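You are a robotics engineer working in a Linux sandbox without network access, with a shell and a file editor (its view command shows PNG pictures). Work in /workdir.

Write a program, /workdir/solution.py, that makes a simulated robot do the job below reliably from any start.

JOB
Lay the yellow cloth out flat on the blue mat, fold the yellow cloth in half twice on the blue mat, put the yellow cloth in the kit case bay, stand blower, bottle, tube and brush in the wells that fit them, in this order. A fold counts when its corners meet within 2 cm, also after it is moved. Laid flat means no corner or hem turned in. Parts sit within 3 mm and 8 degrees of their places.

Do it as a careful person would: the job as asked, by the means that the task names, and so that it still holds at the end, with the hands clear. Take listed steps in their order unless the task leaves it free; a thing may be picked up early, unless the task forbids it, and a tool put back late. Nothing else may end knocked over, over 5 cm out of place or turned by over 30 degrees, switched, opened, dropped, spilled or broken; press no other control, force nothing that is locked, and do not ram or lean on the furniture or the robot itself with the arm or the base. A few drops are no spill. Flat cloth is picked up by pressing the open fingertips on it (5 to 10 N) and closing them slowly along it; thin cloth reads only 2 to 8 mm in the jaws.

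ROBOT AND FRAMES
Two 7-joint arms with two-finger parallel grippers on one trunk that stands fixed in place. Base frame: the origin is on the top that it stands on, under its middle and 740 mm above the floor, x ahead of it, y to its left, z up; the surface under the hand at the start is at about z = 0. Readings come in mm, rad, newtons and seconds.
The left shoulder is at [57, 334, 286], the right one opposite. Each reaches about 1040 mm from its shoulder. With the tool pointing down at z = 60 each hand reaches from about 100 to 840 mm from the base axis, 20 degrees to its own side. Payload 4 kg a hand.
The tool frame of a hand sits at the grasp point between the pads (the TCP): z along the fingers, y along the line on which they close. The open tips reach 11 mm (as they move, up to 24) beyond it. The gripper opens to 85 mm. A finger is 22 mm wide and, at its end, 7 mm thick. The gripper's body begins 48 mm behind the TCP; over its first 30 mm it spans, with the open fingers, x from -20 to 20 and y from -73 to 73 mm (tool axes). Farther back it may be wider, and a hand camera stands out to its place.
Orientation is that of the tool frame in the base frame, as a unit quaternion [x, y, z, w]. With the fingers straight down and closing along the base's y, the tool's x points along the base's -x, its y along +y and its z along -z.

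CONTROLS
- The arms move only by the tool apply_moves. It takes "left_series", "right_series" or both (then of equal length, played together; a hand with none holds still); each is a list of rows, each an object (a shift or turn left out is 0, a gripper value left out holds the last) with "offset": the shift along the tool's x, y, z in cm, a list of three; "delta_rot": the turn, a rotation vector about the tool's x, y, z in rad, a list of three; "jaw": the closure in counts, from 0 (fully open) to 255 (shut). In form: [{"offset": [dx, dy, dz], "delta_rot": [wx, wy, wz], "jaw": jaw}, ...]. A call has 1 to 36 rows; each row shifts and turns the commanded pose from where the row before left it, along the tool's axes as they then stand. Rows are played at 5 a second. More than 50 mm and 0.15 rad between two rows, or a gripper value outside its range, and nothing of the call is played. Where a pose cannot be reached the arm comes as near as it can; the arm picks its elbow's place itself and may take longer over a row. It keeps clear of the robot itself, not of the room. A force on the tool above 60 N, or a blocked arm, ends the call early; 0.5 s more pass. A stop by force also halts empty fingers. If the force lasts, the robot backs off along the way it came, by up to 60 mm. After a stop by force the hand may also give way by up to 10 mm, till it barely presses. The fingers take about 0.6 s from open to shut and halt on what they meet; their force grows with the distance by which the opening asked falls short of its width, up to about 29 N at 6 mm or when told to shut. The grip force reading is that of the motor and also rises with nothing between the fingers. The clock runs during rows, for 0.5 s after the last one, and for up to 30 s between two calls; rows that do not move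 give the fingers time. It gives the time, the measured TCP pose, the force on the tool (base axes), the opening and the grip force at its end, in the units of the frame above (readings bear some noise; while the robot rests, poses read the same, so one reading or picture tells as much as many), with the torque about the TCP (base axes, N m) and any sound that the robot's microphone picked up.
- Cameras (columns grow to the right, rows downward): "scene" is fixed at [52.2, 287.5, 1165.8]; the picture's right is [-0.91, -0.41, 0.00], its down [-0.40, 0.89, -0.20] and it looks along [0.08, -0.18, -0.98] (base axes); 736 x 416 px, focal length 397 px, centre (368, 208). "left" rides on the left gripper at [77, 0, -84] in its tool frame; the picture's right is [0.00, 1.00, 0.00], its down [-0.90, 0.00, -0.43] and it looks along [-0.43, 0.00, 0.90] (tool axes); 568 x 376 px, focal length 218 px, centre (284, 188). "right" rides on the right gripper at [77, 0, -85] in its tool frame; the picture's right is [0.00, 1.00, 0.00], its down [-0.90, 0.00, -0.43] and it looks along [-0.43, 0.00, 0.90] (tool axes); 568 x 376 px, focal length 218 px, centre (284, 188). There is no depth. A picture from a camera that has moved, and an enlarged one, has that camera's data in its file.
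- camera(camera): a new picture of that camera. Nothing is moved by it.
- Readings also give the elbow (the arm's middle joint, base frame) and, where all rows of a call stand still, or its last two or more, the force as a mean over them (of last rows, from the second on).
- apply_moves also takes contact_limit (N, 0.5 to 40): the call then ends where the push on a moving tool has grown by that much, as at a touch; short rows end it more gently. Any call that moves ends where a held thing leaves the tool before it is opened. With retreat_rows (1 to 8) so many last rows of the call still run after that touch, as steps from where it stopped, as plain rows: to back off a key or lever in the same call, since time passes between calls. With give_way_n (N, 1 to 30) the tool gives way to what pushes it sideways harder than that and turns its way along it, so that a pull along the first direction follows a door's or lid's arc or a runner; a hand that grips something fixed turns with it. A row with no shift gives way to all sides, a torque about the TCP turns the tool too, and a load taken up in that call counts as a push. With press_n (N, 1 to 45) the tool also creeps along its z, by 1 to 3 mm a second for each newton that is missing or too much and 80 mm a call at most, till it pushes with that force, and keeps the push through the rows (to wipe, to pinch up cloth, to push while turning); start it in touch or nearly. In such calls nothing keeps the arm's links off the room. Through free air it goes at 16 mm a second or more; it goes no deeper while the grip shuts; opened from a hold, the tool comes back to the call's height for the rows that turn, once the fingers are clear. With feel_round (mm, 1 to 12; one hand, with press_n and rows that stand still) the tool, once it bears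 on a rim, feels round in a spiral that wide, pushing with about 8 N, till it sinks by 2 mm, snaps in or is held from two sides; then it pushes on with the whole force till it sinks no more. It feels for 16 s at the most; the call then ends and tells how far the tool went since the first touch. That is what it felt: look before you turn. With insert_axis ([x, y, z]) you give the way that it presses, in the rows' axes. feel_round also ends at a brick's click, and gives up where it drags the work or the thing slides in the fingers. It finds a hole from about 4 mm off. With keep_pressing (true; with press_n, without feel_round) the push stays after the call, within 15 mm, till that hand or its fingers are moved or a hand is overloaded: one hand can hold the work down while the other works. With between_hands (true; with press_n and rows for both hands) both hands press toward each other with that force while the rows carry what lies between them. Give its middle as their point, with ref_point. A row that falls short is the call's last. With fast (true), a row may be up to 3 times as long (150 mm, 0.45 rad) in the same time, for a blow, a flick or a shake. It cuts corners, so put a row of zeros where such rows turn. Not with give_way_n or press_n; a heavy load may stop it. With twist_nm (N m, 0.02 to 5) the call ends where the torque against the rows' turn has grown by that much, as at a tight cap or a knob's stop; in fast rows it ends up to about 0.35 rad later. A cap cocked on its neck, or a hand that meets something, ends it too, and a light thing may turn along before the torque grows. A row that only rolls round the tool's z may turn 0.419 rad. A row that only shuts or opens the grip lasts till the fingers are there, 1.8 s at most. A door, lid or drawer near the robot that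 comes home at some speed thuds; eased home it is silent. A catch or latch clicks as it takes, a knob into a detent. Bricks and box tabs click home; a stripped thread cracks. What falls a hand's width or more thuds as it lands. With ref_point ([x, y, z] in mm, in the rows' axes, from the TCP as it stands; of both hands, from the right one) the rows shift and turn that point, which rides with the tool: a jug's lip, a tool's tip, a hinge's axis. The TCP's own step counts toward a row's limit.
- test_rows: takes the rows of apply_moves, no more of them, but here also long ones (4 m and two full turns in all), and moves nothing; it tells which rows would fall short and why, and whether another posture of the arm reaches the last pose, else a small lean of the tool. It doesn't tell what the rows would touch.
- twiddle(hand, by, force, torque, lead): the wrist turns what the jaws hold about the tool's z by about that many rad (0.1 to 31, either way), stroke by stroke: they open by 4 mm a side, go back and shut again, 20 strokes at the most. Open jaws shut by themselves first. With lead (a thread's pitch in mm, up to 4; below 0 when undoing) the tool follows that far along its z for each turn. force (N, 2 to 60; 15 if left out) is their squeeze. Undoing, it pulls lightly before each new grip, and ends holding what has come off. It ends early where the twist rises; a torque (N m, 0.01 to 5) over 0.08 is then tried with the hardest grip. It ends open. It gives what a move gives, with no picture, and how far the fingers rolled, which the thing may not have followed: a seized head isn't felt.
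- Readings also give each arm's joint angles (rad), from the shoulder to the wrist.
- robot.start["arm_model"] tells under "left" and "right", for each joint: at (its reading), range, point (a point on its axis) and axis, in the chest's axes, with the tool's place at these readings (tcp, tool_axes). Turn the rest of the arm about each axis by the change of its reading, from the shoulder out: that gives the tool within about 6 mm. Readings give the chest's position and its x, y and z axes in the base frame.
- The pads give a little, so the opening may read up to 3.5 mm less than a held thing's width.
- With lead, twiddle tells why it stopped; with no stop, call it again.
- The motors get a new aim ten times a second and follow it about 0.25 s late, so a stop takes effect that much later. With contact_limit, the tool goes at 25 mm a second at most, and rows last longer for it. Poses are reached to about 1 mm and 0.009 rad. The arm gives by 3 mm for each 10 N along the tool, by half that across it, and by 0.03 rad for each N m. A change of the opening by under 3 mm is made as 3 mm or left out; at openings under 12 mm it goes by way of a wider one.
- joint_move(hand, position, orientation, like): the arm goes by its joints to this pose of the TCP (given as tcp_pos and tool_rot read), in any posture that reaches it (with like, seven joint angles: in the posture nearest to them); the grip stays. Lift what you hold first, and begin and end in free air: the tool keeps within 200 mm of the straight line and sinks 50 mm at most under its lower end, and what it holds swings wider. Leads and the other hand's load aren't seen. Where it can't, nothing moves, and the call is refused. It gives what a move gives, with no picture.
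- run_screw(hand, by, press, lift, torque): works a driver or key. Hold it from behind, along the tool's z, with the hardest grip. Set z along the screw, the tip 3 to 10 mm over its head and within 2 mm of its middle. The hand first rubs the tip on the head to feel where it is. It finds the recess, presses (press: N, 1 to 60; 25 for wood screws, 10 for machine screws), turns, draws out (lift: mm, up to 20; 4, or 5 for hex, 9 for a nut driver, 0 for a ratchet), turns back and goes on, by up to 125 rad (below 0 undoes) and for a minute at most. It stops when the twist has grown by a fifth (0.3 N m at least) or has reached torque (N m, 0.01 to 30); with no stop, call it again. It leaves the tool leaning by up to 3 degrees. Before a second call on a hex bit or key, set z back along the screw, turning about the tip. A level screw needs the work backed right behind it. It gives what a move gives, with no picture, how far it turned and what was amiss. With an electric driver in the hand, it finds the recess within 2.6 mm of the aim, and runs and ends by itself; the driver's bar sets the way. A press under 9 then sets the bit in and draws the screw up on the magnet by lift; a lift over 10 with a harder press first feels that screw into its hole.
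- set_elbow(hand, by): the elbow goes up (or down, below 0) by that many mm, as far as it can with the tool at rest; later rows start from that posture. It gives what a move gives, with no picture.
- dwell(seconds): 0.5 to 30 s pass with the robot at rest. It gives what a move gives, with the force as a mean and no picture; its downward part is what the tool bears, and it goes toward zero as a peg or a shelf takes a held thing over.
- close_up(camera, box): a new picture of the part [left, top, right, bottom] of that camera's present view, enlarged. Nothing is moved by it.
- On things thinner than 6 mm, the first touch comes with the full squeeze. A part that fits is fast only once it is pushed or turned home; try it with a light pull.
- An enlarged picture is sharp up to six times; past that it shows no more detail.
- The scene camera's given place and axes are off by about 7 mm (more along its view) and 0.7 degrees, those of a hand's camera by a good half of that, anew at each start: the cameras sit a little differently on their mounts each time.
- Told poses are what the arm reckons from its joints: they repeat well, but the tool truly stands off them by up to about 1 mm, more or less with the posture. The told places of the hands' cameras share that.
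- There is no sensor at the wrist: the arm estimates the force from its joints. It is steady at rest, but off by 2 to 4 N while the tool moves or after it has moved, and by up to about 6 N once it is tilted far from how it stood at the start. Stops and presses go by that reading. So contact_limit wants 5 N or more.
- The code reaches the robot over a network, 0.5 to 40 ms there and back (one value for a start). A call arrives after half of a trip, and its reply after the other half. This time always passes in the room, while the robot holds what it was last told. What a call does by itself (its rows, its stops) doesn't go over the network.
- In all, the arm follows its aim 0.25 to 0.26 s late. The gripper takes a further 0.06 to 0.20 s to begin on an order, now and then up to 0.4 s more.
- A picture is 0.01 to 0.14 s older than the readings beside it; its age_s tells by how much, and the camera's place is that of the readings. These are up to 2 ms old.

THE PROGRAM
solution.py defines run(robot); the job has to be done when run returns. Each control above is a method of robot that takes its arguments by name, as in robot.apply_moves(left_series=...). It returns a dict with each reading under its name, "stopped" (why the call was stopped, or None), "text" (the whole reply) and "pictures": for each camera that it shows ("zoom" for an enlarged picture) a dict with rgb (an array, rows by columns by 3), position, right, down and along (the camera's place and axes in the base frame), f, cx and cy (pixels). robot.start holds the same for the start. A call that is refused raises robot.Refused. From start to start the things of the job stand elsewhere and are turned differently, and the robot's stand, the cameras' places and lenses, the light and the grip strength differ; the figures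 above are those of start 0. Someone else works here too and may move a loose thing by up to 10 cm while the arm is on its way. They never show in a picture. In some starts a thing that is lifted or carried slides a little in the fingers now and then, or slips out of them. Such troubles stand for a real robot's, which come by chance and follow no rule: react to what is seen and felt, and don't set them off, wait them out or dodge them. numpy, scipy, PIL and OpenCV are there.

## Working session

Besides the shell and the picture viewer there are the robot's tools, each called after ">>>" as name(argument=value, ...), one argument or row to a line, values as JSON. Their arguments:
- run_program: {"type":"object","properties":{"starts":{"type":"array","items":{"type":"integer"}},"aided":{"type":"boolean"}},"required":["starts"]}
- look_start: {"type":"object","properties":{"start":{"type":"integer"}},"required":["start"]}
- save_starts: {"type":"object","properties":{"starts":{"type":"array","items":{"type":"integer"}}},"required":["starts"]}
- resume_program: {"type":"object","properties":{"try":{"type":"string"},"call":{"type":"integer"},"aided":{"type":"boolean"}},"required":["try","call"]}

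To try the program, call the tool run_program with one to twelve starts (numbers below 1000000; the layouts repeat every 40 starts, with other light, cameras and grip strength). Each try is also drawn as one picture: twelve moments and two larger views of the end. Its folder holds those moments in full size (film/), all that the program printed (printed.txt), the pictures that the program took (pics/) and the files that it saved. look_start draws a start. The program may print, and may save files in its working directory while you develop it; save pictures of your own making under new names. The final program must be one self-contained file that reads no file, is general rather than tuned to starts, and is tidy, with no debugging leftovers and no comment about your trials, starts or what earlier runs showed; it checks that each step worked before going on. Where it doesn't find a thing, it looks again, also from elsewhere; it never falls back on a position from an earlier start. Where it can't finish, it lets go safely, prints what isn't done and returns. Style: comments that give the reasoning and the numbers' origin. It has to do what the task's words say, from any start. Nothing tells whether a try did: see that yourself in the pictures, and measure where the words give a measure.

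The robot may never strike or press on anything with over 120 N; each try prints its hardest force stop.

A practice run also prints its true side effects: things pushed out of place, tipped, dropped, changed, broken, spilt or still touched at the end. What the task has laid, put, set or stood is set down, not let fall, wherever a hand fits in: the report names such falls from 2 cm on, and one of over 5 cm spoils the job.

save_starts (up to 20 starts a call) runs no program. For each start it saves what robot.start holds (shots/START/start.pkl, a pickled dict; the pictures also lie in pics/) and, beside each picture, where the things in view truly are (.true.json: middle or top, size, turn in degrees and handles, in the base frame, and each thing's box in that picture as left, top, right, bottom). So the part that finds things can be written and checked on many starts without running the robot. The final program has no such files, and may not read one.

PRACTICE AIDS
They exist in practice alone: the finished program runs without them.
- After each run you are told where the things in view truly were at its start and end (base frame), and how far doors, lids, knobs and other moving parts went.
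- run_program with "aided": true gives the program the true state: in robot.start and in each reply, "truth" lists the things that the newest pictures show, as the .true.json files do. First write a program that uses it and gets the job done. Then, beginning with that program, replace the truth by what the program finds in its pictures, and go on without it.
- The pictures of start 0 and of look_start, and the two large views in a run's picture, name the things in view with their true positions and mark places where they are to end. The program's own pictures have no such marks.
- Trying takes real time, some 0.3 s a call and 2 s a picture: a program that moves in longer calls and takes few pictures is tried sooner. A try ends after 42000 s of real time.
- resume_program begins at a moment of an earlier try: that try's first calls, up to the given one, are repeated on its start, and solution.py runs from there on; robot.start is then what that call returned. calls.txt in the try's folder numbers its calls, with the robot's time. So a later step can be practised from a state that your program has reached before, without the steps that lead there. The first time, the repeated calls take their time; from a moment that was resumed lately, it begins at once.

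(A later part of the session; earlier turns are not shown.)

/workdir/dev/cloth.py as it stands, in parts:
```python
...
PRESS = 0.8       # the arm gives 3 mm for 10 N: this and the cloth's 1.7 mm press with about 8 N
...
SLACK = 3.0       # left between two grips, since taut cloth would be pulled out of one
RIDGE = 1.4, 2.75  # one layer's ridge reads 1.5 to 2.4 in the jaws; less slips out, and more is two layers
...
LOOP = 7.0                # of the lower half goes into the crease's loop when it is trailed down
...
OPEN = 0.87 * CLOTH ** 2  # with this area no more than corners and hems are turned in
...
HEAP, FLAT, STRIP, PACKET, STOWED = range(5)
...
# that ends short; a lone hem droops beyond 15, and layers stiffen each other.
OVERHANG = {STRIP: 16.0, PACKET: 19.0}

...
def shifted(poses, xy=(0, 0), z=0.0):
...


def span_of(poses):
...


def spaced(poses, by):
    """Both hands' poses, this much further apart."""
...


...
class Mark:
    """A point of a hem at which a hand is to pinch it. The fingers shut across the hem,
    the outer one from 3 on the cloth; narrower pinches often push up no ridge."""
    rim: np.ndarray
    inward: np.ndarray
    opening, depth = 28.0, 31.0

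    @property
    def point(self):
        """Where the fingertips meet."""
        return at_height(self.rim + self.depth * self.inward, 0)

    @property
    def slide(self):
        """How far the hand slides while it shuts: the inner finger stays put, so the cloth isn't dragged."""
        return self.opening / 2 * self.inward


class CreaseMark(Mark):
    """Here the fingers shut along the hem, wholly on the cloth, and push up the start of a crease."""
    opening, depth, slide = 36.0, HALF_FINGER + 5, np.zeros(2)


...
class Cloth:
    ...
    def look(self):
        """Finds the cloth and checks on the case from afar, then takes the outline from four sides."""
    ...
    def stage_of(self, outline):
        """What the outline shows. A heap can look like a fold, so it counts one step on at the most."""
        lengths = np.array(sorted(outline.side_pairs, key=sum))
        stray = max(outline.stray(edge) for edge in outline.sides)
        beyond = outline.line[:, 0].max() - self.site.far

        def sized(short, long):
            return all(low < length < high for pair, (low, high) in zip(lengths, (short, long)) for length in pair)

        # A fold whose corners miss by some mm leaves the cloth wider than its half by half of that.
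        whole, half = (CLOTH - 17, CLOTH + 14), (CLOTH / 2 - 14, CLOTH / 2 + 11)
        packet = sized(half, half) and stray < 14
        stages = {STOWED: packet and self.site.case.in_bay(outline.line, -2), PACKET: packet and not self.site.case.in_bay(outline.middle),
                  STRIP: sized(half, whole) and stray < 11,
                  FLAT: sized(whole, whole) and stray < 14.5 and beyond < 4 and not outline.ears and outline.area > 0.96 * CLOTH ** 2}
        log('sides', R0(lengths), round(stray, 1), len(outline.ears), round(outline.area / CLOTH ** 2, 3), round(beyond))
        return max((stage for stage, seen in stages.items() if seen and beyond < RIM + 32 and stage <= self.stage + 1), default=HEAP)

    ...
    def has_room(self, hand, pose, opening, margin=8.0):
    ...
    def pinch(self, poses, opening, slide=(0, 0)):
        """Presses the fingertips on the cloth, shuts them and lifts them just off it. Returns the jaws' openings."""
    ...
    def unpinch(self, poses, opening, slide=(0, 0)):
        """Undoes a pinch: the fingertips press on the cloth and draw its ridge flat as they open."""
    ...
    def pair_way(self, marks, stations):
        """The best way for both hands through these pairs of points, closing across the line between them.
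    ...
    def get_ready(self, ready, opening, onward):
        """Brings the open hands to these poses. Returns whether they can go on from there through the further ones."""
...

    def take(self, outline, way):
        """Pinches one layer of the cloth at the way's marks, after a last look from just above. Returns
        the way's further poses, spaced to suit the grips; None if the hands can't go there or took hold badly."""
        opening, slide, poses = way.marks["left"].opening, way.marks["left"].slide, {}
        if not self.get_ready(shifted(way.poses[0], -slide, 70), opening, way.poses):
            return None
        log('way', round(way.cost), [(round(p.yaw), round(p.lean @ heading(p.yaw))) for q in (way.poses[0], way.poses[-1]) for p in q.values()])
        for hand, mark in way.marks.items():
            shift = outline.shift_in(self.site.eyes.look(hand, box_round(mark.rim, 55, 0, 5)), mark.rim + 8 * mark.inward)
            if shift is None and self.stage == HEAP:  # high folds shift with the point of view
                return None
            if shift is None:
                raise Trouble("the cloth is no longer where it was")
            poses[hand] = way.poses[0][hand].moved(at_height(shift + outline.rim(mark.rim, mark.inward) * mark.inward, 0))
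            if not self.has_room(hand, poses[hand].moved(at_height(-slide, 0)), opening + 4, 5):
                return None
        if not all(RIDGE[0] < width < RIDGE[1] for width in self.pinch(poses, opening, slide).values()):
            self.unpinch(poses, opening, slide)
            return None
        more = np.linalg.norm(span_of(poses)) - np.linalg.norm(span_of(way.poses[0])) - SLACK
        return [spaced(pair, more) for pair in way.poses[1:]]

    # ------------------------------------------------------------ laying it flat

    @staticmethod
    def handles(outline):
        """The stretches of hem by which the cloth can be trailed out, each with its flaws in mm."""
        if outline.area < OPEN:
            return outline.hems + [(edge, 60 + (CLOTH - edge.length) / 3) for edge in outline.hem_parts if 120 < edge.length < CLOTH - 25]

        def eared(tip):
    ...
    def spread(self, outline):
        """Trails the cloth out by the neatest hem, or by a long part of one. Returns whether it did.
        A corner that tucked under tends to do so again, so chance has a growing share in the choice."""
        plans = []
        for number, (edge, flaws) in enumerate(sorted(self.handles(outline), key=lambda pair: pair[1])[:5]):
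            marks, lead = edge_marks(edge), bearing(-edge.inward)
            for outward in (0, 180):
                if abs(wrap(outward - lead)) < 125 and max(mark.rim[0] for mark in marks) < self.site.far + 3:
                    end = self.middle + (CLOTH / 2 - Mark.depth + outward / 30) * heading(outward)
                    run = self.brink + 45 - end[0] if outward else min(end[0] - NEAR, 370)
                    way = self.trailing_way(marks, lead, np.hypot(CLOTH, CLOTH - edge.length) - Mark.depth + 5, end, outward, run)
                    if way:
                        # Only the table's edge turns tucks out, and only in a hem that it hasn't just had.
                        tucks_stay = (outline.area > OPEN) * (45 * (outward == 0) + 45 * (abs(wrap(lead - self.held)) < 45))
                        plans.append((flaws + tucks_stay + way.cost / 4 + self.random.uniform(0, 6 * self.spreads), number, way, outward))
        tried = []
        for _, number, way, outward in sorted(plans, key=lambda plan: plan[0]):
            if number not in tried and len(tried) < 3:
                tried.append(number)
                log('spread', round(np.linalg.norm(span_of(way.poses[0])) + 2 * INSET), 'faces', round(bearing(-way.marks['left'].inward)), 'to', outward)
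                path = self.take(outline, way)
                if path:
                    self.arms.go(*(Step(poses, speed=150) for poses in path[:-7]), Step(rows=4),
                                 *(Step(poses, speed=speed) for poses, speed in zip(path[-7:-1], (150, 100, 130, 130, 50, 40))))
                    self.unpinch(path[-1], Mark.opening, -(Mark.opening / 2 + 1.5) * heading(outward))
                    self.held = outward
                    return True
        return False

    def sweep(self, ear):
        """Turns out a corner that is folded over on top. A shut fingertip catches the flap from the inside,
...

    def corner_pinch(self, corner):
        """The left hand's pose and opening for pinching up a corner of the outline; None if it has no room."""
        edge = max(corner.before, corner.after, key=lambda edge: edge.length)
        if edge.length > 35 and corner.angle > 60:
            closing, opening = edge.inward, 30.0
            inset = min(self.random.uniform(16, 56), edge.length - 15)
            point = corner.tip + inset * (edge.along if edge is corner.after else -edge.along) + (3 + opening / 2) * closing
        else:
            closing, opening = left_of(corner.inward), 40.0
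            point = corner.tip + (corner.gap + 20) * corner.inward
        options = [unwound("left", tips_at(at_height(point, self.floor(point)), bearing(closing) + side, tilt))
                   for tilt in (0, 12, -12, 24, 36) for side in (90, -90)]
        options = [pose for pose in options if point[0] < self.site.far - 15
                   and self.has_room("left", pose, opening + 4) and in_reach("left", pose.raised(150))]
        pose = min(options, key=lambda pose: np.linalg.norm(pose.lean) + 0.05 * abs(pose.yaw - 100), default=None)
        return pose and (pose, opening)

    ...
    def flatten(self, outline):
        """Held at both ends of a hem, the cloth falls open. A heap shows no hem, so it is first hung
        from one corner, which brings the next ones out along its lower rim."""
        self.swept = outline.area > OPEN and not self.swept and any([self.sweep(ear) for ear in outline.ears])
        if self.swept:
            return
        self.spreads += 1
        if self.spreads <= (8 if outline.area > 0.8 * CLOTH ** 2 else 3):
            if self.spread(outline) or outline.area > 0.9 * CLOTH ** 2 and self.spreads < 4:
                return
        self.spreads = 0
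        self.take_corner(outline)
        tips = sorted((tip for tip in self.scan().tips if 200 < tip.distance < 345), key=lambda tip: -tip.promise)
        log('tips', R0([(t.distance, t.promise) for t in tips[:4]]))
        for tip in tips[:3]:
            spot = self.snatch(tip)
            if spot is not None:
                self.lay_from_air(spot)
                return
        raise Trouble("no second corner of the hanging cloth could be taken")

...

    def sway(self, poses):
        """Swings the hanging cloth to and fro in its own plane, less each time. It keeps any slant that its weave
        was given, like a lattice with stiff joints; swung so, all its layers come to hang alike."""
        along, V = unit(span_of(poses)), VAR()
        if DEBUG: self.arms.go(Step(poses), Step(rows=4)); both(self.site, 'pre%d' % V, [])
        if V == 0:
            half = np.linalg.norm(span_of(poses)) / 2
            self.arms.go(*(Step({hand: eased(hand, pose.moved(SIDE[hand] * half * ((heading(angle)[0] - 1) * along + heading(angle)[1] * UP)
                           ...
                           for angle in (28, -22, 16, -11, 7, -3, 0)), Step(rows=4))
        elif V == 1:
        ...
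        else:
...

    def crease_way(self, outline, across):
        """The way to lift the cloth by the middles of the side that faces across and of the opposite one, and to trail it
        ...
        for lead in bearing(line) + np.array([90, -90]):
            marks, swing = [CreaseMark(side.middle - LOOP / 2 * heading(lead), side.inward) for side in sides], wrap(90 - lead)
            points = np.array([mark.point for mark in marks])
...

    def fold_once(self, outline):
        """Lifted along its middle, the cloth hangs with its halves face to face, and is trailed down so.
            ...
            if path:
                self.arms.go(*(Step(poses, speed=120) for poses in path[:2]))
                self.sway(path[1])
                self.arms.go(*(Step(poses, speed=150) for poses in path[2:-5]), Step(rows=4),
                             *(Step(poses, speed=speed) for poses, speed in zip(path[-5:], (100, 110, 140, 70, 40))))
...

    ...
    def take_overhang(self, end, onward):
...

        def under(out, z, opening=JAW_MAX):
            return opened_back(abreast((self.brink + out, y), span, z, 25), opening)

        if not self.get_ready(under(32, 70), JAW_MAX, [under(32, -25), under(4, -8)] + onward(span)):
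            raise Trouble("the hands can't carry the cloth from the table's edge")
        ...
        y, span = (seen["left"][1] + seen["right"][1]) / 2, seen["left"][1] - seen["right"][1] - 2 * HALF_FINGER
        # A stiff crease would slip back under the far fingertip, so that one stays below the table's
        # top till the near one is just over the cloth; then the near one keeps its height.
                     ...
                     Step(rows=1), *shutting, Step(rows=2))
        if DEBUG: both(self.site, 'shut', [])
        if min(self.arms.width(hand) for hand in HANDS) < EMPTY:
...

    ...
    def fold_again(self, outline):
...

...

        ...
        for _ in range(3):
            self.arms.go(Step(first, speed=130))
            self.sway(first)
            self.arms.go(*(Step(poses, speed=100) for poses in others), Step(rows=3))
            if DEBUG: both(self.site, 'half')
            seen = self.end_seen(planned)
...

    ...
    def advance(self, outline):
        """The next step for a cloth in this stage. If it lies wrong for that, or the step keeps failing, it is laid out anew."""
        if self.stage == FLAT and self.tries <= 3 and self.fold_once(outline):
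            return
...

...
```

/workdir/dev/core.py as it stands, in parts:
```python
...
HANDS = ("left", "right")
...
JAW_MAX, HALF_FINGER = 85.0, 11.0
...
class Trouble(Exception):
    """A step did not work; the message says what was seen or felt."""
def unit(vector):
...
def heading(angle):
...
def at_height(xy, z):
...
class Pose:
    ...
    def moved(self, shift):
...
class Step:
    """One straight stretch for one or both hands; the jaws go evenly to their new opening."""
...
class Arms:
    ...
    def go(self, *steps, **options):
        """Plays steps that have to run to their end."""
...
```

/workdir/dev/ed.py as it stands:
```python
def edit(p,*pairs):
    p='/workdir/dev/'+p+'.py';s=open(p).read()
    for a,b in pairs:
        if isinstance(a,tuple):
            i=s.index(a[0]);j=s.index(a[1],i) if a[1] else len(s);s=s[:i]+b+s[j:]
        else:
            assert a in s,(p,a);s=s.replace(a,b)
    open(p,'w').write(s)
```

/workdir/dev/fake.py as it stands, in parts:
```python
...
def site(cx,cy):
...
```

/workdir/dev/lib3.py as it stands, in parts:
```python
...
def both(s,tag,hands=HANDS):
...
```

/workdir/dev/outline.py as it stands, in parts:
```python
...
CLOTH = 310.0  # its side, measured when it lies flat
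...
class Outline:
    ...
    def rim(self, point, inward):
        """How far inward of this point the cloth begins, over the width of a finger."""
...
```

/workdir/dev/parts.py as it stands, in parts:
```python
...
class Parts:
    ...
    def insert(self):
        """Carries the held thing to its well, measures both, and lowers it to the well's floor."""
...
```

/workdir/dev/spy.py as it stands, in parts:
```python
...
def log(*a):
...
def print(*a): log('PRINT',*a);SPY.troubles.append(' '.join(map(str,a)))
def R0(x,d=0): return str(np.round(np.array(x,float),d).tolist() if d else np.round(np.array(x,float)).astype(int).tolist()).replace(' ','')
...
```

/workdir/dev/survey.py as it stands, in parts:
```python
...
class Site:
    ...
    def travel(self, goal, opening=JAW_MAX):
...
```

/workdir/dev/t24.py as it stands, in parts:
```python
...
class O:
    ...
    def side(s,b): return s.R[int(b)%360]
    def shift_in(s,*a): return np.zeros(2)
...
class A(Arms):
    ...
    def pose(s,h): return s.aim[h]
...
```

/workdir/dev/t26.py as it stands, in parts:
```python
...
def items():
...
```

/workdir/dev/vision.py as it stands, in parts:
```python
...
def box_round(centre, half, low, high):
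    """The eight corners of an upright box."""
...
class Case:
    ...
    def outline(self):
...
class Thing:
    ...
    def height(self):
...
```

View /workdir/pics/a.png

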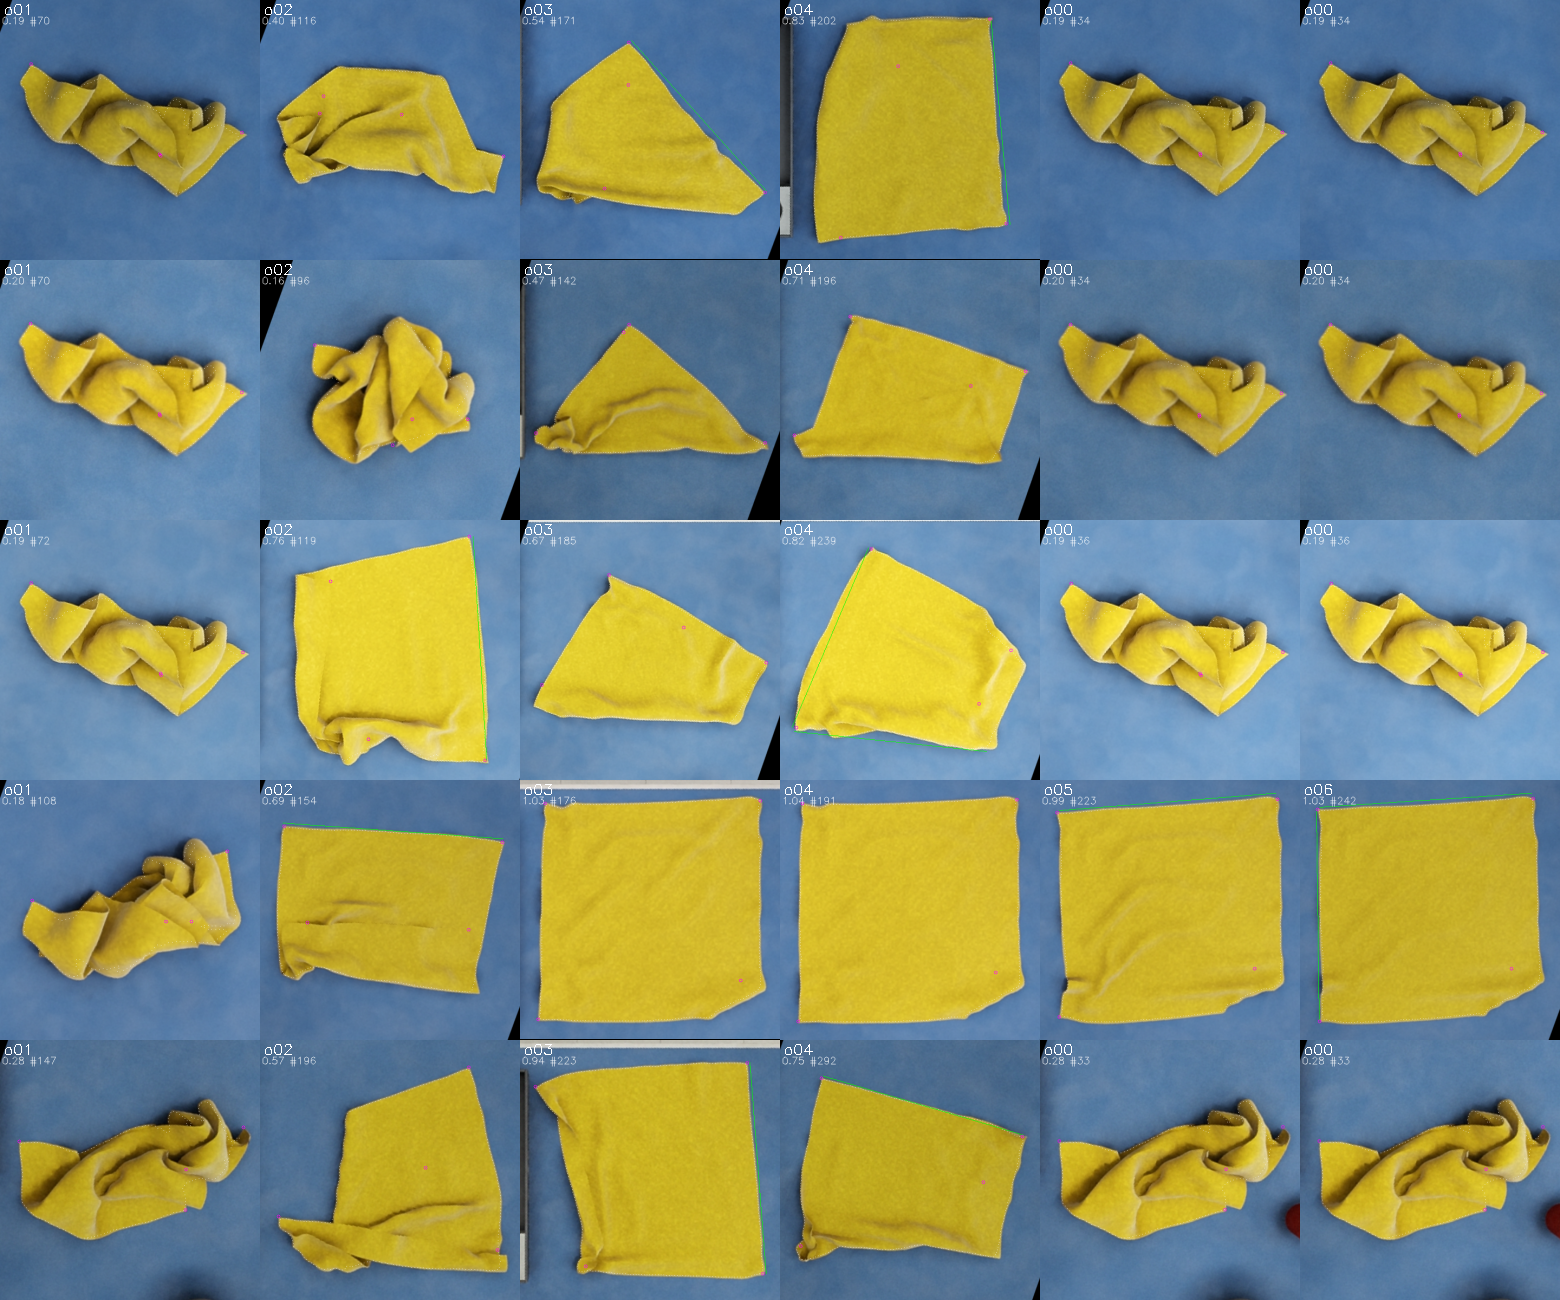

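```bash
cd /workdir; cat > dev/t40.py <<'E'
import re,glob,sys,json,numpy as np,collections
R=[]
for r in sys.argv[1:]:
  for d in sorted(glob.glob(f'/workdir/runs/{r}_start*')):
    sp=None
    for l in open(d+'/log.txt'):
        m=re.search(r's spread (\d+) faces (-?\d+)',l)
        if m: sp=(int(m.group(1)),int(m.group(2)));sh=[];way=None
        m=re.search(r's way \d+ (.*)',l)
        if m: way=eval(m.group(1))
        m=re.search(r's shift (\[.*\]) ([\d.]+)',l)
        if m and sp: sh.append(float(m.group(2)))
        m=re.search(r'#(\d+) \d+s pinch (\[.*,.*\])',l)
        if m and sp and way:
            for k,w in enumerate(eval(m.group(2))): R.append((r,d[-7:],m.group(1),sp[0],sp[1],k,way[k][1],w,sh[k]))
            sp=None
        if 'STAGE' in l: sp=None
def show(name,key):
    D=collections.defaultdict(list)
    for x in R: D[key(x)].append(x[7])
    print(name,{k:f'{np.mean(np.array(v)<1.4):.2f}/{np.mean(np.array(v)>2.75):.2f}/{len(v)}' for k,v in sorted(D.items())})
show('run',lambda x:x[0]);show('full',lambda x:x[3]>290);R=[x for x in R if x[3]>290]
show('hand',lambda x:x[5]);show('lean',lambda x:abs(x[6])//6*6);show('faces',lambda x:(round(x[4]/90)*90)%360);show('agree',lambda x:round(x[8]*20)/20)
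print([x[:3]+x[4:8] for x in R if x[7]<1.4 and x[0]=='059'])
E
python3 dev/t40.py 047 056 057 058 059
```

```text
run {'047': '0.06/0.10/186', '056': '0.18/0.08/160', '057': '0.16/0.09/90', '058': '0.18/0.10/60', '059': '0.24/0.12/50'}
full {False: '0.12/0.15/288', True: '0.17/0.03/258'}
hand {0: '0.16/0.02/129', 1: '0.17/0.04/129'}
lean {0: '0.18/0.02/243', 6: '0.00/0.14/14', 12: '0.00/0.00/1'}
faces {0: '0.11/0.02/114', 90: '0.15/0.03/40', 180: '0.11/0.08/36', 270: '0.29/0.03/68'}
agree {0.8: '0.00/0.00/1', 0.85: '0.00/0.00/1', 0.9: '0.50/0.00/2', 0.95: '0.10/0.06/97', 1.0: '0.20/0.01/157'}
[('059', '_start0', '197', 90, 1, 0, 0.0), ('059', 'tart140', '126', -86, 0, 0, 0.0), ('059', 'start15', '193', -23, 1, 0, 0.0), ('059', 'start60', '178', -48, 1, 0, 1.2), ('059', 'start66', '229', -86, 0, 0, 0.0), ('059', 'start66', '238', -85, 0, 0, 0.0)]
```

```bash
cd /workdir; cat > /tmp/e.py <<'E'
import sys;sys.path.insert(0,'/workdir/dev')
from ed import edit
edit('cloth',
(("    def sway(","    def crease_way("),''),
("""                self.arms.go(*(Step(poses, speed=120) for poses in path[:2]))
                self.sway(path[1])
                self.arms.go(*(Step(poses, speed=150) for poses in path[2:-5]), Step(rows=4),""",
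"""                self.arms.go(*(Step(poses, speed=130) for poses in path[:-5]), Step(rows=4),"""),
("""            self.arms.go(Step(first, speed=130))
            self.sway(first)
            self.arms.go(*(Step(poses, speed=100) for poses in others), Step(rows=3))
""","""            self.arms.go(Step(first, speed=130), Step(rows=5), *(Step(poses, speed=100) for poses in others), Step(rows=3))
"""),
("""the outer one from 3 on the cloth; narrower pinches often push up no ridge.\"\"\"
    rim: np.ndarray
    inward: np.ndarray
    opening, depth = 28.0, 31.0

    @property
    def point(self):
        \"\"\"Where the fingertips meet.\"\"\"
        return at_height(self.rim + self.depth * self.inward, 0)
""","""the outer one from 3 on the cloth; narrower pinches often push up no ridge.\"\"\"
    rim: np.ndarray
    inward: np.ndarray
    opening: float = 31.0

    @property
    def depth(self):
        return self.opening + 3

    @property
    def point(self):
        \"\"\"Where the fingertips meet.\"\"\"
        return at_height(self.rim + self.depth * self.inward, 0)
"""),
("""    opening, depth, slide = 36.0, HALF_FINGER + 5, np.zeros(2)""","""    depth, slide = HALF_FINGER + 5, np.zeros(2)"""),
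("CreaseMark(side.middle - LOOP / 2 * heading(lead), side.inward)","CreaseMark(side.middle - LOOP / 2 * heading(lead), side.inward, 36)"),
(("    def take(self, outline, way)","    # ------------------------------------------------------------ laying it flat"),'''    def take(self, outline, way):
        """Pinches one layer of the cloth at the way's marks, after a last look from just above; more widely if a hand
        gets no ridge. Returns the way's further poses, spaced to suit the grips, and the opening that the pinch
        began with; None if the hands can't go there or took hold badly."""
        marks, shifts = way.marks, {}
        if not self.get_ready(shifted(way.poses[0], -marks["left"].slide, 70), marks["left"].opening, way.poses):
            return None
        log('way', round(way.cost), [(round(p.yaw), round(p.lean @ heading(p.yaw))) for q in (way.poses[0], way.poses[-1]) for p in q.values()])
        for hand, mark in marks.items():
            shift = outline.shift_in(self.site.eyes.look(hand, box_round(mark.rim, 55, 0, 5)), mark.rim + 8 * mark.inward)
            if shift is None and self.stage == HEAP:  # high folds shift with the point of view
                return None
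            if shift is None:
                raise Trouble("the cloth is no longer where it was")
            shifts[hand] = at_height(shift + outline.rim(mark.rim, mark.inward) * mark.inward, 0)
        for wider, nearer in ((0, 0), (8, 12)):
            mark = replace(marks["left"], opening=marks["left"].opening + wider)
            poses = spaced({hand: pose.moved(shifts[hand] + mark.point - marks["left"].point) for hand, pose in way.poses[0].items()}, -nearer)
            if not all(self.has_room(hand, pose, mark.opening + 4, 5) for hand, pose in shifted(poses, -mark.slide).items()):
                return None
            widths = self.pinch(poses, mark.opening, mark.slide).values()
            if RIDGE[0] < min(widths) and max(widths) < RIDGE[1]:
                more = np.linalg.norm(span_of(poses)) - np.linalg.norm(span_of(way.poses[0])) - SLACK
                return [spaced(pair, more) for pair in way.poses[1:]], mark.opening
            self.unpinch(poses, mark.opening, mark.slide)
            if max(widths) > RIDGE[1] or self.stage != HEAP:
                break
        return None

'''),
("(CLOTH / 2 - Mark.depth + outward / 30)","(CLOTH / 2 - marks[0].depth + outward / 30)"),
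("- Mark.depth + 5","- marks[0].depth + 5"),
("""                path = self.take(outline, way)
                if path:
                    self.arms.go(*(Step(poses, speed=150) for poses in path[:-7])""","""                path, opening = self.take(outline, way) or (None, None)
                if path:
                    self.arms.go(*(Step(poses, speed=150) for poses in path[:-7])"""),
("self.unpinch(path[-1], Mark.opening, -(Mark.opening / 2 + 1.5) * heading(outward))","self.unpinch(path[-1], opening, -(opening / 2 + 1.5) * heading(outward))"),
("""            path = self.take(outline, way)
            if path:
                self.arms.go(*(Step(poses, speed=130)""","""            path, _ = self.take(outline, way) or (None, None)
            if path:
                self.arms.go(*(Step(poses, speed=130)"""),
("    def corner_pinch(self",'''    def smooth(self, outline):
        """Wrinkles keep their shape and leave the cloth out of square. So two shut fingertips press on it near two corners
        and slide apart: it follows them, since they have more friction than the mat, till it is taut. This is done along both
        diagonals, or along two opposite sides, whichever fall shorter. Returns whether any fell short by more than 7 mm."""
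        tips = outline.tips
        marks = [Mark(tip, unit(outline.middle - tip), 28) for tip in tips]

        def lack(pair):
            return CLOTH * np.sqrt(2 - (pair[1] - pair[0]) % 2) - np.linalg.norm(tips[pair[1]] - tips[pair[0]])

        pairs = max((((0, 2), (1, 3)), ((0, 1), (2, 3)), ((1, 2), (0, 3))), key=lambda pairs: max(map(lack, pairs)))
        log('lack', R0([lack(p) for p in ((0, 2), (1, 3), (0, 1), (2, 3), (1, 2), (0, 3))]))
        if max(map(lack, pairs)) < 7:
            return False
        for pair in sorted(pairs, key=lack):
            ends = [marks[index] for index in pair]
            way = lack(pair) > 2 and self.pair_way(ends, [np.array([mark.point for mark in ends])])
            if way:
                start = shifted(way.poses[0], z=-PRESS)
                end = spaced(start, min(lack(pair), 35) + 9)
                self.site.travel(shifted(start, z=70), 0)
                self.arms.go(Step(shifted(start, z=13), speed=120), Step(start, speed=30), Step(rows=1), Step(end, speed=15),
                             Step(rows=1), Step(shifted(end, z=9), speed=30), Step(shifted(end, z=70)))
                if DEBUG: both(self.site, 'pulled', [])
        return True

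    def corner_pinch(self'''),
("""        self.swept = outline.area > OPEN and not self.swept and any([self.sweep(ear) for ear in outline.ears])
""","""        self.swept = outline.area > OPEN and not self.swept and (any([self.sweep(ear) for ear in outline.ears])
                                                                 or not outline.ears and self.smooth(outline))
"""),
("STRIP: sized(half, whole) and stray < 11","STRIP: sized(half, whole) and stray < 14"),
("if self.stage == FLAT and self.tries <= 3 and self.fold_once(outline):","if self.stage == FLAT and (self.tries < 3 and self.smooth(outline) or self.tries < 5 and self.fold_once(outline)):"),
("OVERHANG = {STRIP: 16.0,","OVERHANG = {STRIP: 14.0,"),
("span, z, 25), opening)","span, z, 30), opening)"),
("[under(32, -25), under(4, -8)]","[under(32, -22), under(4, -3)]"),
(("        # A stiff crease would slip back","        if DEBUG: both(self.site, 'shut'"),'''        # The end sticks to the far pad, which rises along its arc about the table's edge. A stiff crease would slip back under
        # that fingertip, so it stays below the top till the near one is just over the cloth; then the near one keeps its height.
        shutting = [Step(under(3.5, 6 - min(opening, 18) / 2, opening), dict.fromkeys(HANDS, opening))
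                    for opening in (70, 55, 42, 30, 23, 18, 13, 8, 4, 0)]
        self.arms.go(Step(under(32, -22), speed=90), Step(under(8, -22), speed=40), Step(under(3.5, -3), speed=30),
                     Step(rows=1), *shutting, Step(rows=2))
'''),
)
edit('outline',("    @property\n    def side_pairs",'''    @property
    def tips(self):
        """The outline's outermost points toward where its sides meet."""
        return np.array([self.line[np.argmax(self.line @ (side.start - self.middle))] for side in self.sides])

    @property
    def side_pairs'''))
E
python3 /tmp/e.py; sed -n 1,215p dev/parts.py
```

```text
# ---------------------------------------------------------------- handling the four things

# The TCP's height on a thing. The pads lie on its widest part, and at 30 degrees of tilt
# the fingertips end just above the case when it stands in its well.
GRIP_HEIGHT = {"blower": 54.0, "bottle": 52.0, "tube": 52.0, "brush": 55.0}
GRIP_WIDTH = {"blower": 49.0, "bottle": 30.0, "tube": 22.0, "brush": 16.0}
PLAY = 20.0       # by which the jaws open wider than a thing
SQUEEZE = 7.0     # by which they are told to shut narrower: this gives their full force
LOW = 5.0         # a carried thing's foot over the mat
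LEVELS = (LOW, CASE_TOP + 11, 92.0, 128.0)  # the others clear the case, the three low things and the blower
HOVER = 75.0      # above a grip, for a last look
PARKED = 140.0    # the band along the mat's right edge that the cloth never sweeps
WELL_YAW = -60.0  # the right hand then leans past the things that already stand in the row


@dataclass(frozen=True)
class Hold:
    """How a thing sits between the pads. They centre it and leave it three freedoms: the hand's
    tilt at which it is upright, the TCP's height on it, and how far its axis misses the TCP."""
    hand: str
    name: str
    tilt: float
    height: float
    miss: float

    def thing(self, pose):
        across, axis = (pose.axes @ np.insert(heading(angle), 1, 0) for angle in (self.tilt, self.tilt - 90))
        return Thing(self.name, pose.pos - self.height * axis + self.miss * across, axis)

    def standing_at(self, foot, yaw):
        pose = tilted(np.zeros(3), yaw, self.tilt)
        return pose.moved(foot - self.thing(pose).foot)


def grip_on(thing, hand, yaw, tilt):
    """The pose that takes a thing, standing or lying, with this yaw and tilt, and the hold that it gives."""
    pose = unwound(hand, tilted(thing.point(GRIP_HEIGHT[thing.name] if thing.upright else 42), yaw, tilt))
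    tips = (pose.pos[2] - tip_reach(GRIP_WIDTH[thing.name]) * np.cos(np.radians(tilt))
            - HALF_FINGER * abs(np.sin(np.radians(tilt))))
    pose = pose.raised(max(thing.rims[..., 2].min() + 1.5 - tips, 0))
    axis, foot = thing.axis @ pose.axes, (thing.foot - pose.pos) @ pose.axes
    upright = bearing(axis[[0, 2]]) + 90
    return pose, Hold(hand, thing.name, upright, -foot @ axis, foot[[0, 2]] @ heading(upright))


class Parts:
    """Moves the blower, the bottle, the tube and the brush."""

    def __init__(self, site):
        self.site, self.arms = site, site.arms
        self.cloth = None  # balls over the cloth while it lies on the mat
        self.hold, self.width, self.likeness = None, None, None  # with the opening and the agreement as gripped

    def locate(self):
        """Finds the things that aren't in their wells, from further places if need be."""
        site, views = self.site, []
        low, high = np.array([10.0, site.right]), np.array([site.far, site.case.outline()[:, 1].max() + 20])
        for y, reaches in ((230, (440, 380)), (270, (380, 470)), (450, (380, 380)), (600, (380, 440))):
            site.travel(site.lookout(site.right + y, reaches))
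            views += [site.eyes.look(hand) for hand in HANDS]
            found = {}
            for name in (name for name in WELLS if name not in site.stood):
                thing, score = find_thing(views, name, low, high, site.case.ground)
                if thing is not None:
                    spot = thing.point(40)[:2]
                    close = [site.eyes.look(view.camera, thing.box(35)) for view in views[-2:] if view.shows(thing.point(40))]
                    thing, score = find_thing(close, name, spot - 60, spot + 60, site.case.ground)
                found[name] = (thing, score)
            log('locate', {n: (t and R0(t.foot), t and bool(t.upright), round(s, 2), t and miss(t)) for n, (t, s) in found.items()})
            site.things.update({name: thing for name, (thing, score) in found.items() if score > 0.45})
            missing = [name for name, (_, score) in found.items() if score <= 0.45]
            if not missing:
                return
        raise Trouble(f"the {missing[0]} wasn't found")

    def gap(self, hand, pose, opening, name):
        """The room round the hand; its fingertips may come close to the mat."""
        middles, radii = hand_balls(pose, opening)
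        return min(self.site.clearance((middles, radii), but=name), np.min((middles[:, 2] - radii)[radii > 6]) + 5)

    def grips(self, name, hands, toward, tilts):
        """The grips that keep clear of everything else, those first that have most room and turn least."""
        thing, grips = self.site.things[name], []
        if thing.upright:  # under 30 degrees the blower's nozzle would meet the gripper's body
            angles = itertools.product(range(0, 360, 15), [tilt for tilt in tilts if tilt >= 30 or name != "blower"])
        else:  # a quarter turn about the closing line is to stand it up
            angles = [(bearing(thing.axis) + 180 * (tilt < 0), tilt) for tilt in (45, 52, -22, -32, -45)]
        for (yaw, tilt), hand in itertools.product(angles, hands):
            pose, hold = grip_on(thing, hand, yaw, tilt)
            way = [pose.raised(z) for z in (0, 25, 50, HOVER)]
            if in_reach(hand, way[0]) and in_reach(hand, way[-1]):
                room = min(self.gap(hand, step, GRIP_WIDTH[name] + PLAY, name) for step in way)
                if room > 3:
                    cost = abs(pose.yaw - toward) / 25 + abs(tilt) / 5 + 8 * (hand == "left") - min(room, 22)
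                    grips.append((cost, pose, hold))
        return [grip[1:] for grip in sorted(grips, key=lambda grip: grip[0])]

    def room(self, thing):
        """The room round a thing in this place."""
        room = self.site.clearance(thing.balls, but=thing.name)
        return room if self.cloth is None else min(room, gap_between(thing.balls, self.cloth) + 9)

    def carrying_way(self, hold, start, foot, yaw):
        """Poses that take the held thing from the pose start to stand with its foot at this point. It is
        carried as low as it can be, by a detour if need be, so that a slip does least harm."""
        end, first_tilt = hold.standing_at(foot, yaw), start.lean @ heading(start.yaw)
        least_room = min(9, self.room(hold.thing(start)) - 2)

        def carried(station, level):
            pose = tilted(at_height(station, 0), *station[2:])
            return pose.raised(level - hold.thing(pose).rims[..., 2].min())

        def free(pose):
            thing = hold.thing(pose)
            return (in_reach(hold.hand, pose) and self.room(thing) > least_room
                    and thing.rims[..., 2].min() > self.site.case.ground(thing.foot)
                    and self.gap(hold.hand, pose, GRIP_WIDTH[hold.name], hold.name) > 3)

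        def levels_along(stations, below):
            levels = []
            for station in stations:
                levels.append(next((level for level in LEVELS if level < below and free(carried(station, level))), None))
                if levels[-1] is None:
                    return None
            return ndimage.maximum_filter1d(levels, 3)

        first, last, best, height = start.pos[:2], end.pos[:2], None, np.inf
        vias = [first + share * (last - first) + aside * left_of(unit(last - first))
                for aside in (0, 50, -50, 100, -100, 160, -160) for share in (0.5, 0.2, 0.8)]
        vias = [via for via in vias if 40 < via[0] < self.site.far - 20 and via[1] > self.site.right + 20]
        # A lying thing is turned upright where it lies or, for want of room there, where it arrives.
        tilts = [hold.tilt] if hold.thing(start).upright else [hold.tilt, first_tilt]
        for via, tilt in itertools.product(vias, tilts) if free(end) else ():
            turns = np.array([(*first, start.yaw, first_tilt), (*first, start.yaw, tilt), (*via, (start.yaw + yaw) / 2, tilt),
                              (*last, yaw, tilt), (*last, yaw, hold.tilt)])
            stations = [station for old, new in zip(turns, turns[1:])  # 22 mm or 10 degrees apart
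                        for station in np.linspace(old, new, int(np.ceil(np.max(np.abs(new - old) / (22, 22, 10, 10)))), endpoint=False)]
            levels = levels_along([*stations, turns[-1]], height)
            if levels is not None:
                best, height = [*map(carried, [*stations, turns[-1]], levels), end], levels.max()
                if height <= max(foot[2], LOW):
                    break
        return best

    @staticmethod
    def stand_by(hand, point):
        """A pose in which the idle hand is out of the way of the other one at this point. For the wells,
        the left upper arm has to lean away from the right wrist."""
        if hand == "left" and point[1] > 150:
            return tilted([190, 650, 390], 150, 15)
        return tilted([430, np.clip(point[1] + 330 * SIDE[hand], -520, 500), 390], 90 * SIDE[hand], 25)

    def pick(self, name, pose, hold):
        """Takes a last look from above the grip, since the thing may have been moved, and grips it."""
        site, hand, thing = self.site, hold.hand, self.site.things[name]
        site.travel({hand: pose.raised(HOVER), OTHER[hand]: self.stand_by(OTHER[hand], thing.foot)}, GRIP_WIDTH[name] + PLAY)
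        views, z = [site.eyes.look(hand, thing.box(20))], site.case.ground(thing.point(40))
        if thing.upright:
            seen, score = refine(views, lambda x: standing(name, x, z), thing.foot[:2], [3.0, 3.0])
        else:
            seen, score = refine(views, lambda x: lying(name, x[:2], x[2], z),
                                 [*thing.point(40)[:2], bearing(thing.axis)], [3.0, 3.0, 6.0])
        shift = seen.point(hold.height) - thing.point(hold.height)
        log('pick', name, hand, round(pose.yaw), round(hold.tilt), R0(shift, 1), round(score, 2), miss(seen))
        if score < 0.45 or np.linalg.norm(shift) > 10:
            raise Trouble(f"the {name} is no longer where it was")
        pose = pose.moved(shift)
        self.arms.go(Step({hand: pose.raised(15)}, speed=90), Step({hand: pose}, speed=45), Step(rows=1))
        self.arms.go(Step(jaws={hand: GRIP_WIDTH[name] - SQUEEZE}, rows=4), Step(rows=2))
        log('grip', self.arms.width(hand), self.arms.readings[hand + '_finger_force'])
        self.hold, self.width = hold, self.arms.width(hand)
        self.check_grip()
        self.likeness = agreement(self.view_of_hold(), hold.thing(self.arms.pose(hand)), BY_CASE)

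    def check_grip(self):
        """Empty jaws reach the opening asked, and they close in on a thing that is slipping out."""
        hold, width = self.hold, self.arms.width(self.hold.hand)
        if not -SQUEEZE + 1 < width - GRIP_WIDTH[hold.name] < 6 or width < self.width - 2.5:
            self.hold = None
            raise Trouble(f"the {hold.name} isn't in the hand")

    def carry(self, foot, yaw):
        hand = self.hold.hand
        way = self.carrying_way(self.hold, self.arms.aim[hand], foot, yaw)
        if way is None:
            raise Trouble(f"no clear way was found for the {self.hold.name}")
        if SIDE[hand] * (foot[1] - way[0].pos[1]) < 0:  # the idle hand makes room first
            self.arms.go(Step({OTHER[hand]: self.stand_by(OTHER[hand], foot)}))
        self.arms.settle(Step({hand: way[0]}, speed=50), *(Step({hand: pose}, speed=80) for pose in way[1:]))
        self.check_grip()

    def view_of_hold(self):
        hand = self.hold.hand
        return self.site.eyes.look(hand, self.hold.thing(self.arms.pose(hand)).box(10))

    def look_at_hold(self):
        """Measures the hold anew if the hand's camera no longer sees the thing as it was gripped.
        Returns by how far its foot has shifted sideways."""
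        hold, pose, view = self.hold, self.arms.pose(self.hold.hand), self.view_of_hold()
        likeness = agreement(view, hold.thing(pose), BY_CASE)
        log('hold', round(self.likeness, 2), round(likeness, 2), 'true', true_hold(hold, pose))
        if DEBUG: dump_hold([view], hold, pose)
        if likeness > self.likeness - 0.1:
            return 0.0

        def fitted(turn):
            return refine([view], lambda x: Hold(hold.hand, hold.name, *x).thing(pose), [hold.tilt + turn, hold.height, hold.miss],
                          [4.0, 2.0, 2.0], result=lambda x: Hold(hold.hand, hold.name, *x), around_too=BY_CASE)

        new, score = max(map(fitted, (0, 14, -14, 30, -30)), key=lambda result: result[1])
        log('HOLD CHANGED', R0([new.tilt - hold.tilt, new.height - hold.height, new.miss - hold.miss], 1), round(score, 2), true_hold(new, pose))
        if score < 0.5 * self.likeness:
            self.hold = None
            raise Trouble(f"the {hold.name} has slid out of the grip")
        if score > max(likeness + 0.08, self.likeness - 0.08):
```

```bash
cd /workdir; sed -n 215,430p dev/parts.py; grep -vE "unwind|OFF" runs/059_start40/log.txt | sed -n 12,26p | cut -c1-150
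```

```text
        if score > max(likeness + 0.08, self.likeness - 0.08):
            self.hold, self.likeness = new, score
        return np.linalg.norm((self.hold.thing(pose).foot - hold.thing(pose).foot)[:2])

    def release(self):
        hold, pose = self.hold, self.arms.aim[self.hold.hand]
        self.hold = None
        self.arms.settle(Step(jaws={hold.hand: GRIP_WIDTH[hold.name] + 14}, rows=4), Step(rows=1),
                         Step({hold.hand: pose.raised(25)}, speed=60), Step({hold.hand: pose.raised(HOVER)}, speed=120))

    def lower(self, foot, speed, limit=7):
        """Lowers the held thing's foot to this point, or till it meets something. Returns the height that it got to."""
        hand = self.hold.hand
        self.arms.move(Step({hand: self.hold.standing_at(foot, self.arms.aim[hand].yaw)}, speed=speed), contact_limit=limit)
        self.check_grip()
        return self.hold.thing(self.arms.pose(hand)).foot[2]

    def set_down(self, spot, yaw):
        """Stands the held thing on the mat."""
        hand, name = self.hold.hand, self.hold.name
        self.carry(at_height(spot, LOW), yaw)
        if self.look_at_hold():
            self.arms.go(*(Step({hand: self.hold.standing_at(at_height(spot, z), yaw)}, speed=40) for z in (15, 8)))
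        self.lower(at_height(spot, -1.5), 15)
        self.release()
        view = self.site.eyes.look(hand, standing(name, spot).box(20))
        self.site.things[name], score = refine([view], lambda x: standing(name, x), spot, [2.0, 2.0])
        log('stands', name, R0(self.site.things[name].foot[:2] - spot, 1), round(score, 2), miss(self.site.things[name]))
        if score < 0.45 or np.linalg.norm(self.site.things[name].foot[:2] - spot) > 8:
            raise Trouble(f"the {name} doesn't stand where it was set down")

    def parking(self, hold, start):
        """A free spot that this hold reaches, and the yaw there. While the cloth needs the mat, that is in the band
        along its right edge, though any spot will do for standing up what has fallen. Later it is in the open."""
        site, options = self.site, []
        best, width = (95 if self.cloth else 240), (112 if self.cloth and hold.thing(start).upright else 400)
        for spot in grid((160, site.right + 47), (site.far - 44, site.right + width), 16.0).reshape(-1, 2):
            room = self.room(standing(hold.name, spot))
            if room > 25:  # next to the right shoulder it would be hard to take again
                cost = (np.linalg.norm(spot - start.pos[:2]) / 10 + abs(spot[1] - site.right - best) / 3 - min(room, 45)
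                        + max(290 - spot[0], 0) / 2)
                options += [(cost + abs(turn) / 8, spot, start.yaw + turn) for turn in range(-180, 181, 30)]

        def fits(spot, yaw):
            pose = hold.standing_at(at_height(spot, 0), yaw)
            return (in_reach(hold.hand, pose) and in_reach(hold.hand, pose.raised(HOVER))
                    and min(self.gap(hold.hand, pose.raised(z), GRIP_WIDTH[hold.name] + PLAY, hold.name) for z in (0, 40)) > 10)

        places = (option[1:] for option in sorted(options, key=lambda option: option[0]) if fits(*option[1:]))
        return next(((spot, yaw) for spot, yaw in itertools.islice(places, 4)
                     if self.carrying_way(hold, start, at_height(spot, LOW), yaw)), None)

    def can_go(self, pose, hold):
        return self.site.way_to({hold.hand: pose, OTHER[hold.hand]: self.stand_by(OTHER[hold.hand], pose.pos)}) is not None

    def park(self, name):
        for pose, hold in self.grips(name, HANDS, -90, (15, 30, 40))[:16]:
            place = self.parking(hold, pose)
            if place and self.can_go(pose, hold):
                self.pick(name, pose, hold)
                self.set_down(*place)
                return
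        raise Trouble(f"no way was found to move the {name}")

    def recover(self):
        """After a step that failed: sets down what is still held, aside or else on the spot, and frees the hands."""
        def aside():
            place = self.parking(self.hold, self.arms.aim[self.hold.hand])
            if place:
                self.set_down(*place)

        def on_the_spot():
            self.lower(at_height(self.hold.thing(self.arms.aim[self.hold.hand]).foot, -2), 25)
            self.release()

        for way in (self.check_grip, aside, on_the_spot):
            try:
                if self.hold is not None:
                    way()
            except Trouble as trouble:
                print("While letting go:", trouble)
        self.hold = None
        self.site.withdraw()

    def clear_mat(self, outline):
        """Stands the things that the cloth would sweep over aside: first the blower, which needs most room."""
        spots = grid(outline.line.min(axis=0), outline.line.max(axis=0) + 20, 20.0).reshape(-1, 2)
        middles = at_height(spots[outline.covers(spots)], 25)
        self.cloth = (middles, np.full(len(middles), 30.0))  # a heap is up to 55 high
        self.locate()
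        troubles = 0
        while troubles < 6:
            in_the_way = [thing for thing in self.site.things.values() if not thing.upright
                          or thing.foot[1] + thing.radius > self.site.right + PARKED]
            if not in_the_way:
                self.cloth = None
                return
            in_the_way.sort(key=lambda thing: (thing.name != "blower", thing.foot[1]))
            try:
                self.park(in_the_way[troubles % len(in_the_way)].name)
            except Trouble as trouble:
                print("Trying again:", trouble)
                troubles += 1
                self.recover()
                self.locate()
        raise Trouble("the mat couldn't be cleared for the cloth")

    def before_well(self, hold):
        """A point over the bay from which the hand's camera sees the well beside the held thing, and the yaw
        at which the hand has most room from there down into the well. None if it has no reach or room."""
        case, options = self.site.case, []
        well = case.well(hold.name)
        for yaw, way in itertools.product(WELL_YAW + np.arange(-28, 29, 7), (0, -20, -40)):
            point = at_height(well + 60 * heading(case.turn + way), LEVELS[1])
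            feet = [point, (point + at_height(well, point[2])) / 2] + [at_height(well, z) for z in (point[2], 20, CASE_FLOOR)]
            poses = [hold.standing_at(foot, yaw) for foot in feet]
            if in_reach(hold.hand, poses[0]) and in_reach(hold.hand, poses[-1]):
                room = min(gap_between(hand_balls(pose, GRIP_WIDTH[hold.name] + 14), balls)
                           for pose in poses for balls in self.site.others(hold.name))
                if room > 4:
                    options.append((abs(yaw - WELL_YAW) / 7 - way / 20 - min(room, 12), point, yaw))
        return min(options, key=lambda option: option[0])[1:] if options else None

    def well_grip(self, name):
        """A grip with which the right hand can take a standing thing to its well; None if there is none."""
        for tilt in (30, 36) if name == "blower" else (14, 20, 26, 31):
            place = self.before_well(Hold("right", name, tilt, GRIP_HEIGHT[name], 0))
            for pose, hold in self.grips(name, ["right"], WELL_YAW, [tilt])[:2] if place else ():
                way = self.carrying_way(hold, pose, *place)
                down = [hold.standing_at(at_height(self.site.case.well(name), z), place[1]) for z in (LEVELS[1], CASE_FLOOR)]
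                start = {"left": self.stand_by("left", place[0]), "right": pose.raised(CRUISE)}
                if way and self.can_go(pose, hold) and self.arms.can_follow([start, *({"right": step} for step in way[::5] + down)]):
                    return pose, hold
        return None

    def insert(self):
        """Carries the held thing to its well, measures both, and lowers it to the well's floor."""
        site, hand, name = self.site, self.hold.hand, self.hold.name
        for _ in range(3):
            place = self.before_well(self.hold)
            if place is None:
                raise Trouble(f"the {name}'s well is out of reach")
            self.carry(*place)
            guess = site.case.well(name)
            well = measure_well(site.eyes.look(hand, box_round(guess, WELLS[name][1] + 14, CASE_TOP, CASE_TOP)), guess, WELLS[name][1])
            if well is not None:
                break
            site.follow_case(site.eyes.look("left"))
        else:
            raise Trouble(f"the {name}'s well wasn't found")
        site.move_case(fit_case(site.case, {name: well}))
        log('well', name, R0(well - guess, 1), 'true', true_well(name, well))
        if self.look_at_hold() > 3:
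            raise Trouble(f"the {name} has turned in the grip")
        self.arms.go(*(Step({hand: self.hold.standing_at(at_height(well, z), place[1])}, speed=60) for z in (LEVELS[1], CASE_TOP + 6)))
        if DEBUG: SPY.peek(); log('above', miss(standing(name, well, CASE_TOP + 5)))
        self.enter(well)
        foot = self.hold.thing(self.arms.pose(hand)).foot
        self.lower(at_height(foot, CASE_FLOOR - 1), 20, 14)
        log('seated', R0(self.hold.thing(self.arms.pose(hand)).foot - at_height(well, 0), 1), R0(self.arms.force(hand)))
        self.release()
        site.move_case(fit_case(site.case, {name: foot[:2]}))
        if not in_well(site.eyes.look(hand, standing(name, foot).box(20)), name, foot[:2]):
            raise Trouble(f"the {name} doesn't stand in its well")

    def enter(self, well):
        """Brings the held thing's foot past the well's rim. A touch on the chamfer stops the arm too, and feeling
        round with a thing that is already in would drag the case, so a second, plain push comes first."""
        hand = self.hold.hand
        for limit in (7, 6):
            z = self.lower(at_height(well, CASE_TOP - 9), 12, limit)
            log('entered', round(z), R0(self.arms.force(hand)))
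            if z < CASE_TOP - 4:
                return
        down = -UP @ self.arms.aim[hand].axes
        self.arms.move(Step({hand: self.arms.aim[hand]}, rows=5), press_n=8, feel_round=5, insert_axis=down.tolist())
        self.check_grip()
        if self.hold.thing(self.arms.pose(hand)).foot[2] > CASE_TOP - 4:
            self.arms.go(Step({hand: self.arms.aim[hand].raised(20)}, speed=60))
            raise Trouble(f"the {self.hold.name} didn't go into its well")

    def seen_in_well(self, name):
        """Looks at the case from the other side: a thing that slipped may have landed in its well."""
        site = self.site
        site.travel({"left": site.over_case(), "right": self.stand_by("right", site.case.centre - (0, 150))})
        site.follow_case(site.eyes.look("left"))
        return in_well(site.eyes.look("left", standing(name, site.case.well(name)).box(20)), name, site.case.well(name))

    def stand(self, name):
        """Stands a thing in its well. One that has fallen, or that the right hand can't take, is first parked."""
        for _ in range(6):
            try:
                grip = self.well_grip(name) if self.site.things[name].upright else None
                if grip is None:
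                    self.park(name)
                    continue
                self.pick(name, *grip)
                self.insert()
                break
            except Trouble as trouble:
                print("Trying again:", trouble)
                self.recover()
                if self.seen_in_well(name):
                    break
                self.locate()
        else:
            raise Trouble(f"the {name} couldn't be stood in its well")
        self.site.stood.append(name)
        self.site.move_case(self.site.case)
        if DEBUG: SPY.peek(); log('STOOD', name, miss(self.site.things[name]))
#77 78s grip 29.7 29.6
#81 88s hold 0.79 0.82 true err[0.1,0.0,0.2]
#84 93s stands bottle [0.8,0.1] 0.92 err[0.8,0.1,0.0]
#88 96s pick brush right -60 15 [0.8,0.2,0.0] 0.78 err[0.2,0.2,0.0]
#90 100s grip 16.1 27.0
#93 107s hold 0.79 0.68 true err[0.6,0.6,0.4]
#93 107s HOLD CHANGED [28.8,-9.0,-2.2] 0.98 err[3.8,-4.9,11.6]
#97 114s stands brush [-0.5,3.0] 0.06 err[-6.5,7.0,29.0]tilt90
#97 114s PRINT Trying again: the brush doesn't stand where it was set down
#111 119s locate {'blower': ('[400,-278,0]', True, 0.93, 'err[1.1,0.0,0.0]'), 'bottle': ('[480,-261,0]', True, 0.73, 'err[0.5,0.3,0.0]'), 'tube': ('[3
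#115 126s pick brush right -240 68 [2.3,-2.0,0.0] 0.92 err[0.2,0.8,0.0]tilt90
#117 131s grip 15.6 30.5
#122 143s hold 0.77 0.61 true err[0.1,-1.1,0.0]
#122 143s HOLD CHANGED [-23.0,2.5,2.5] 0.75 err[0.1,-4.7,7.0]
#126 150s stands brush [-4.9,-18.8] 0.55 err[0.1,-8.7,29.0]tilt90
```

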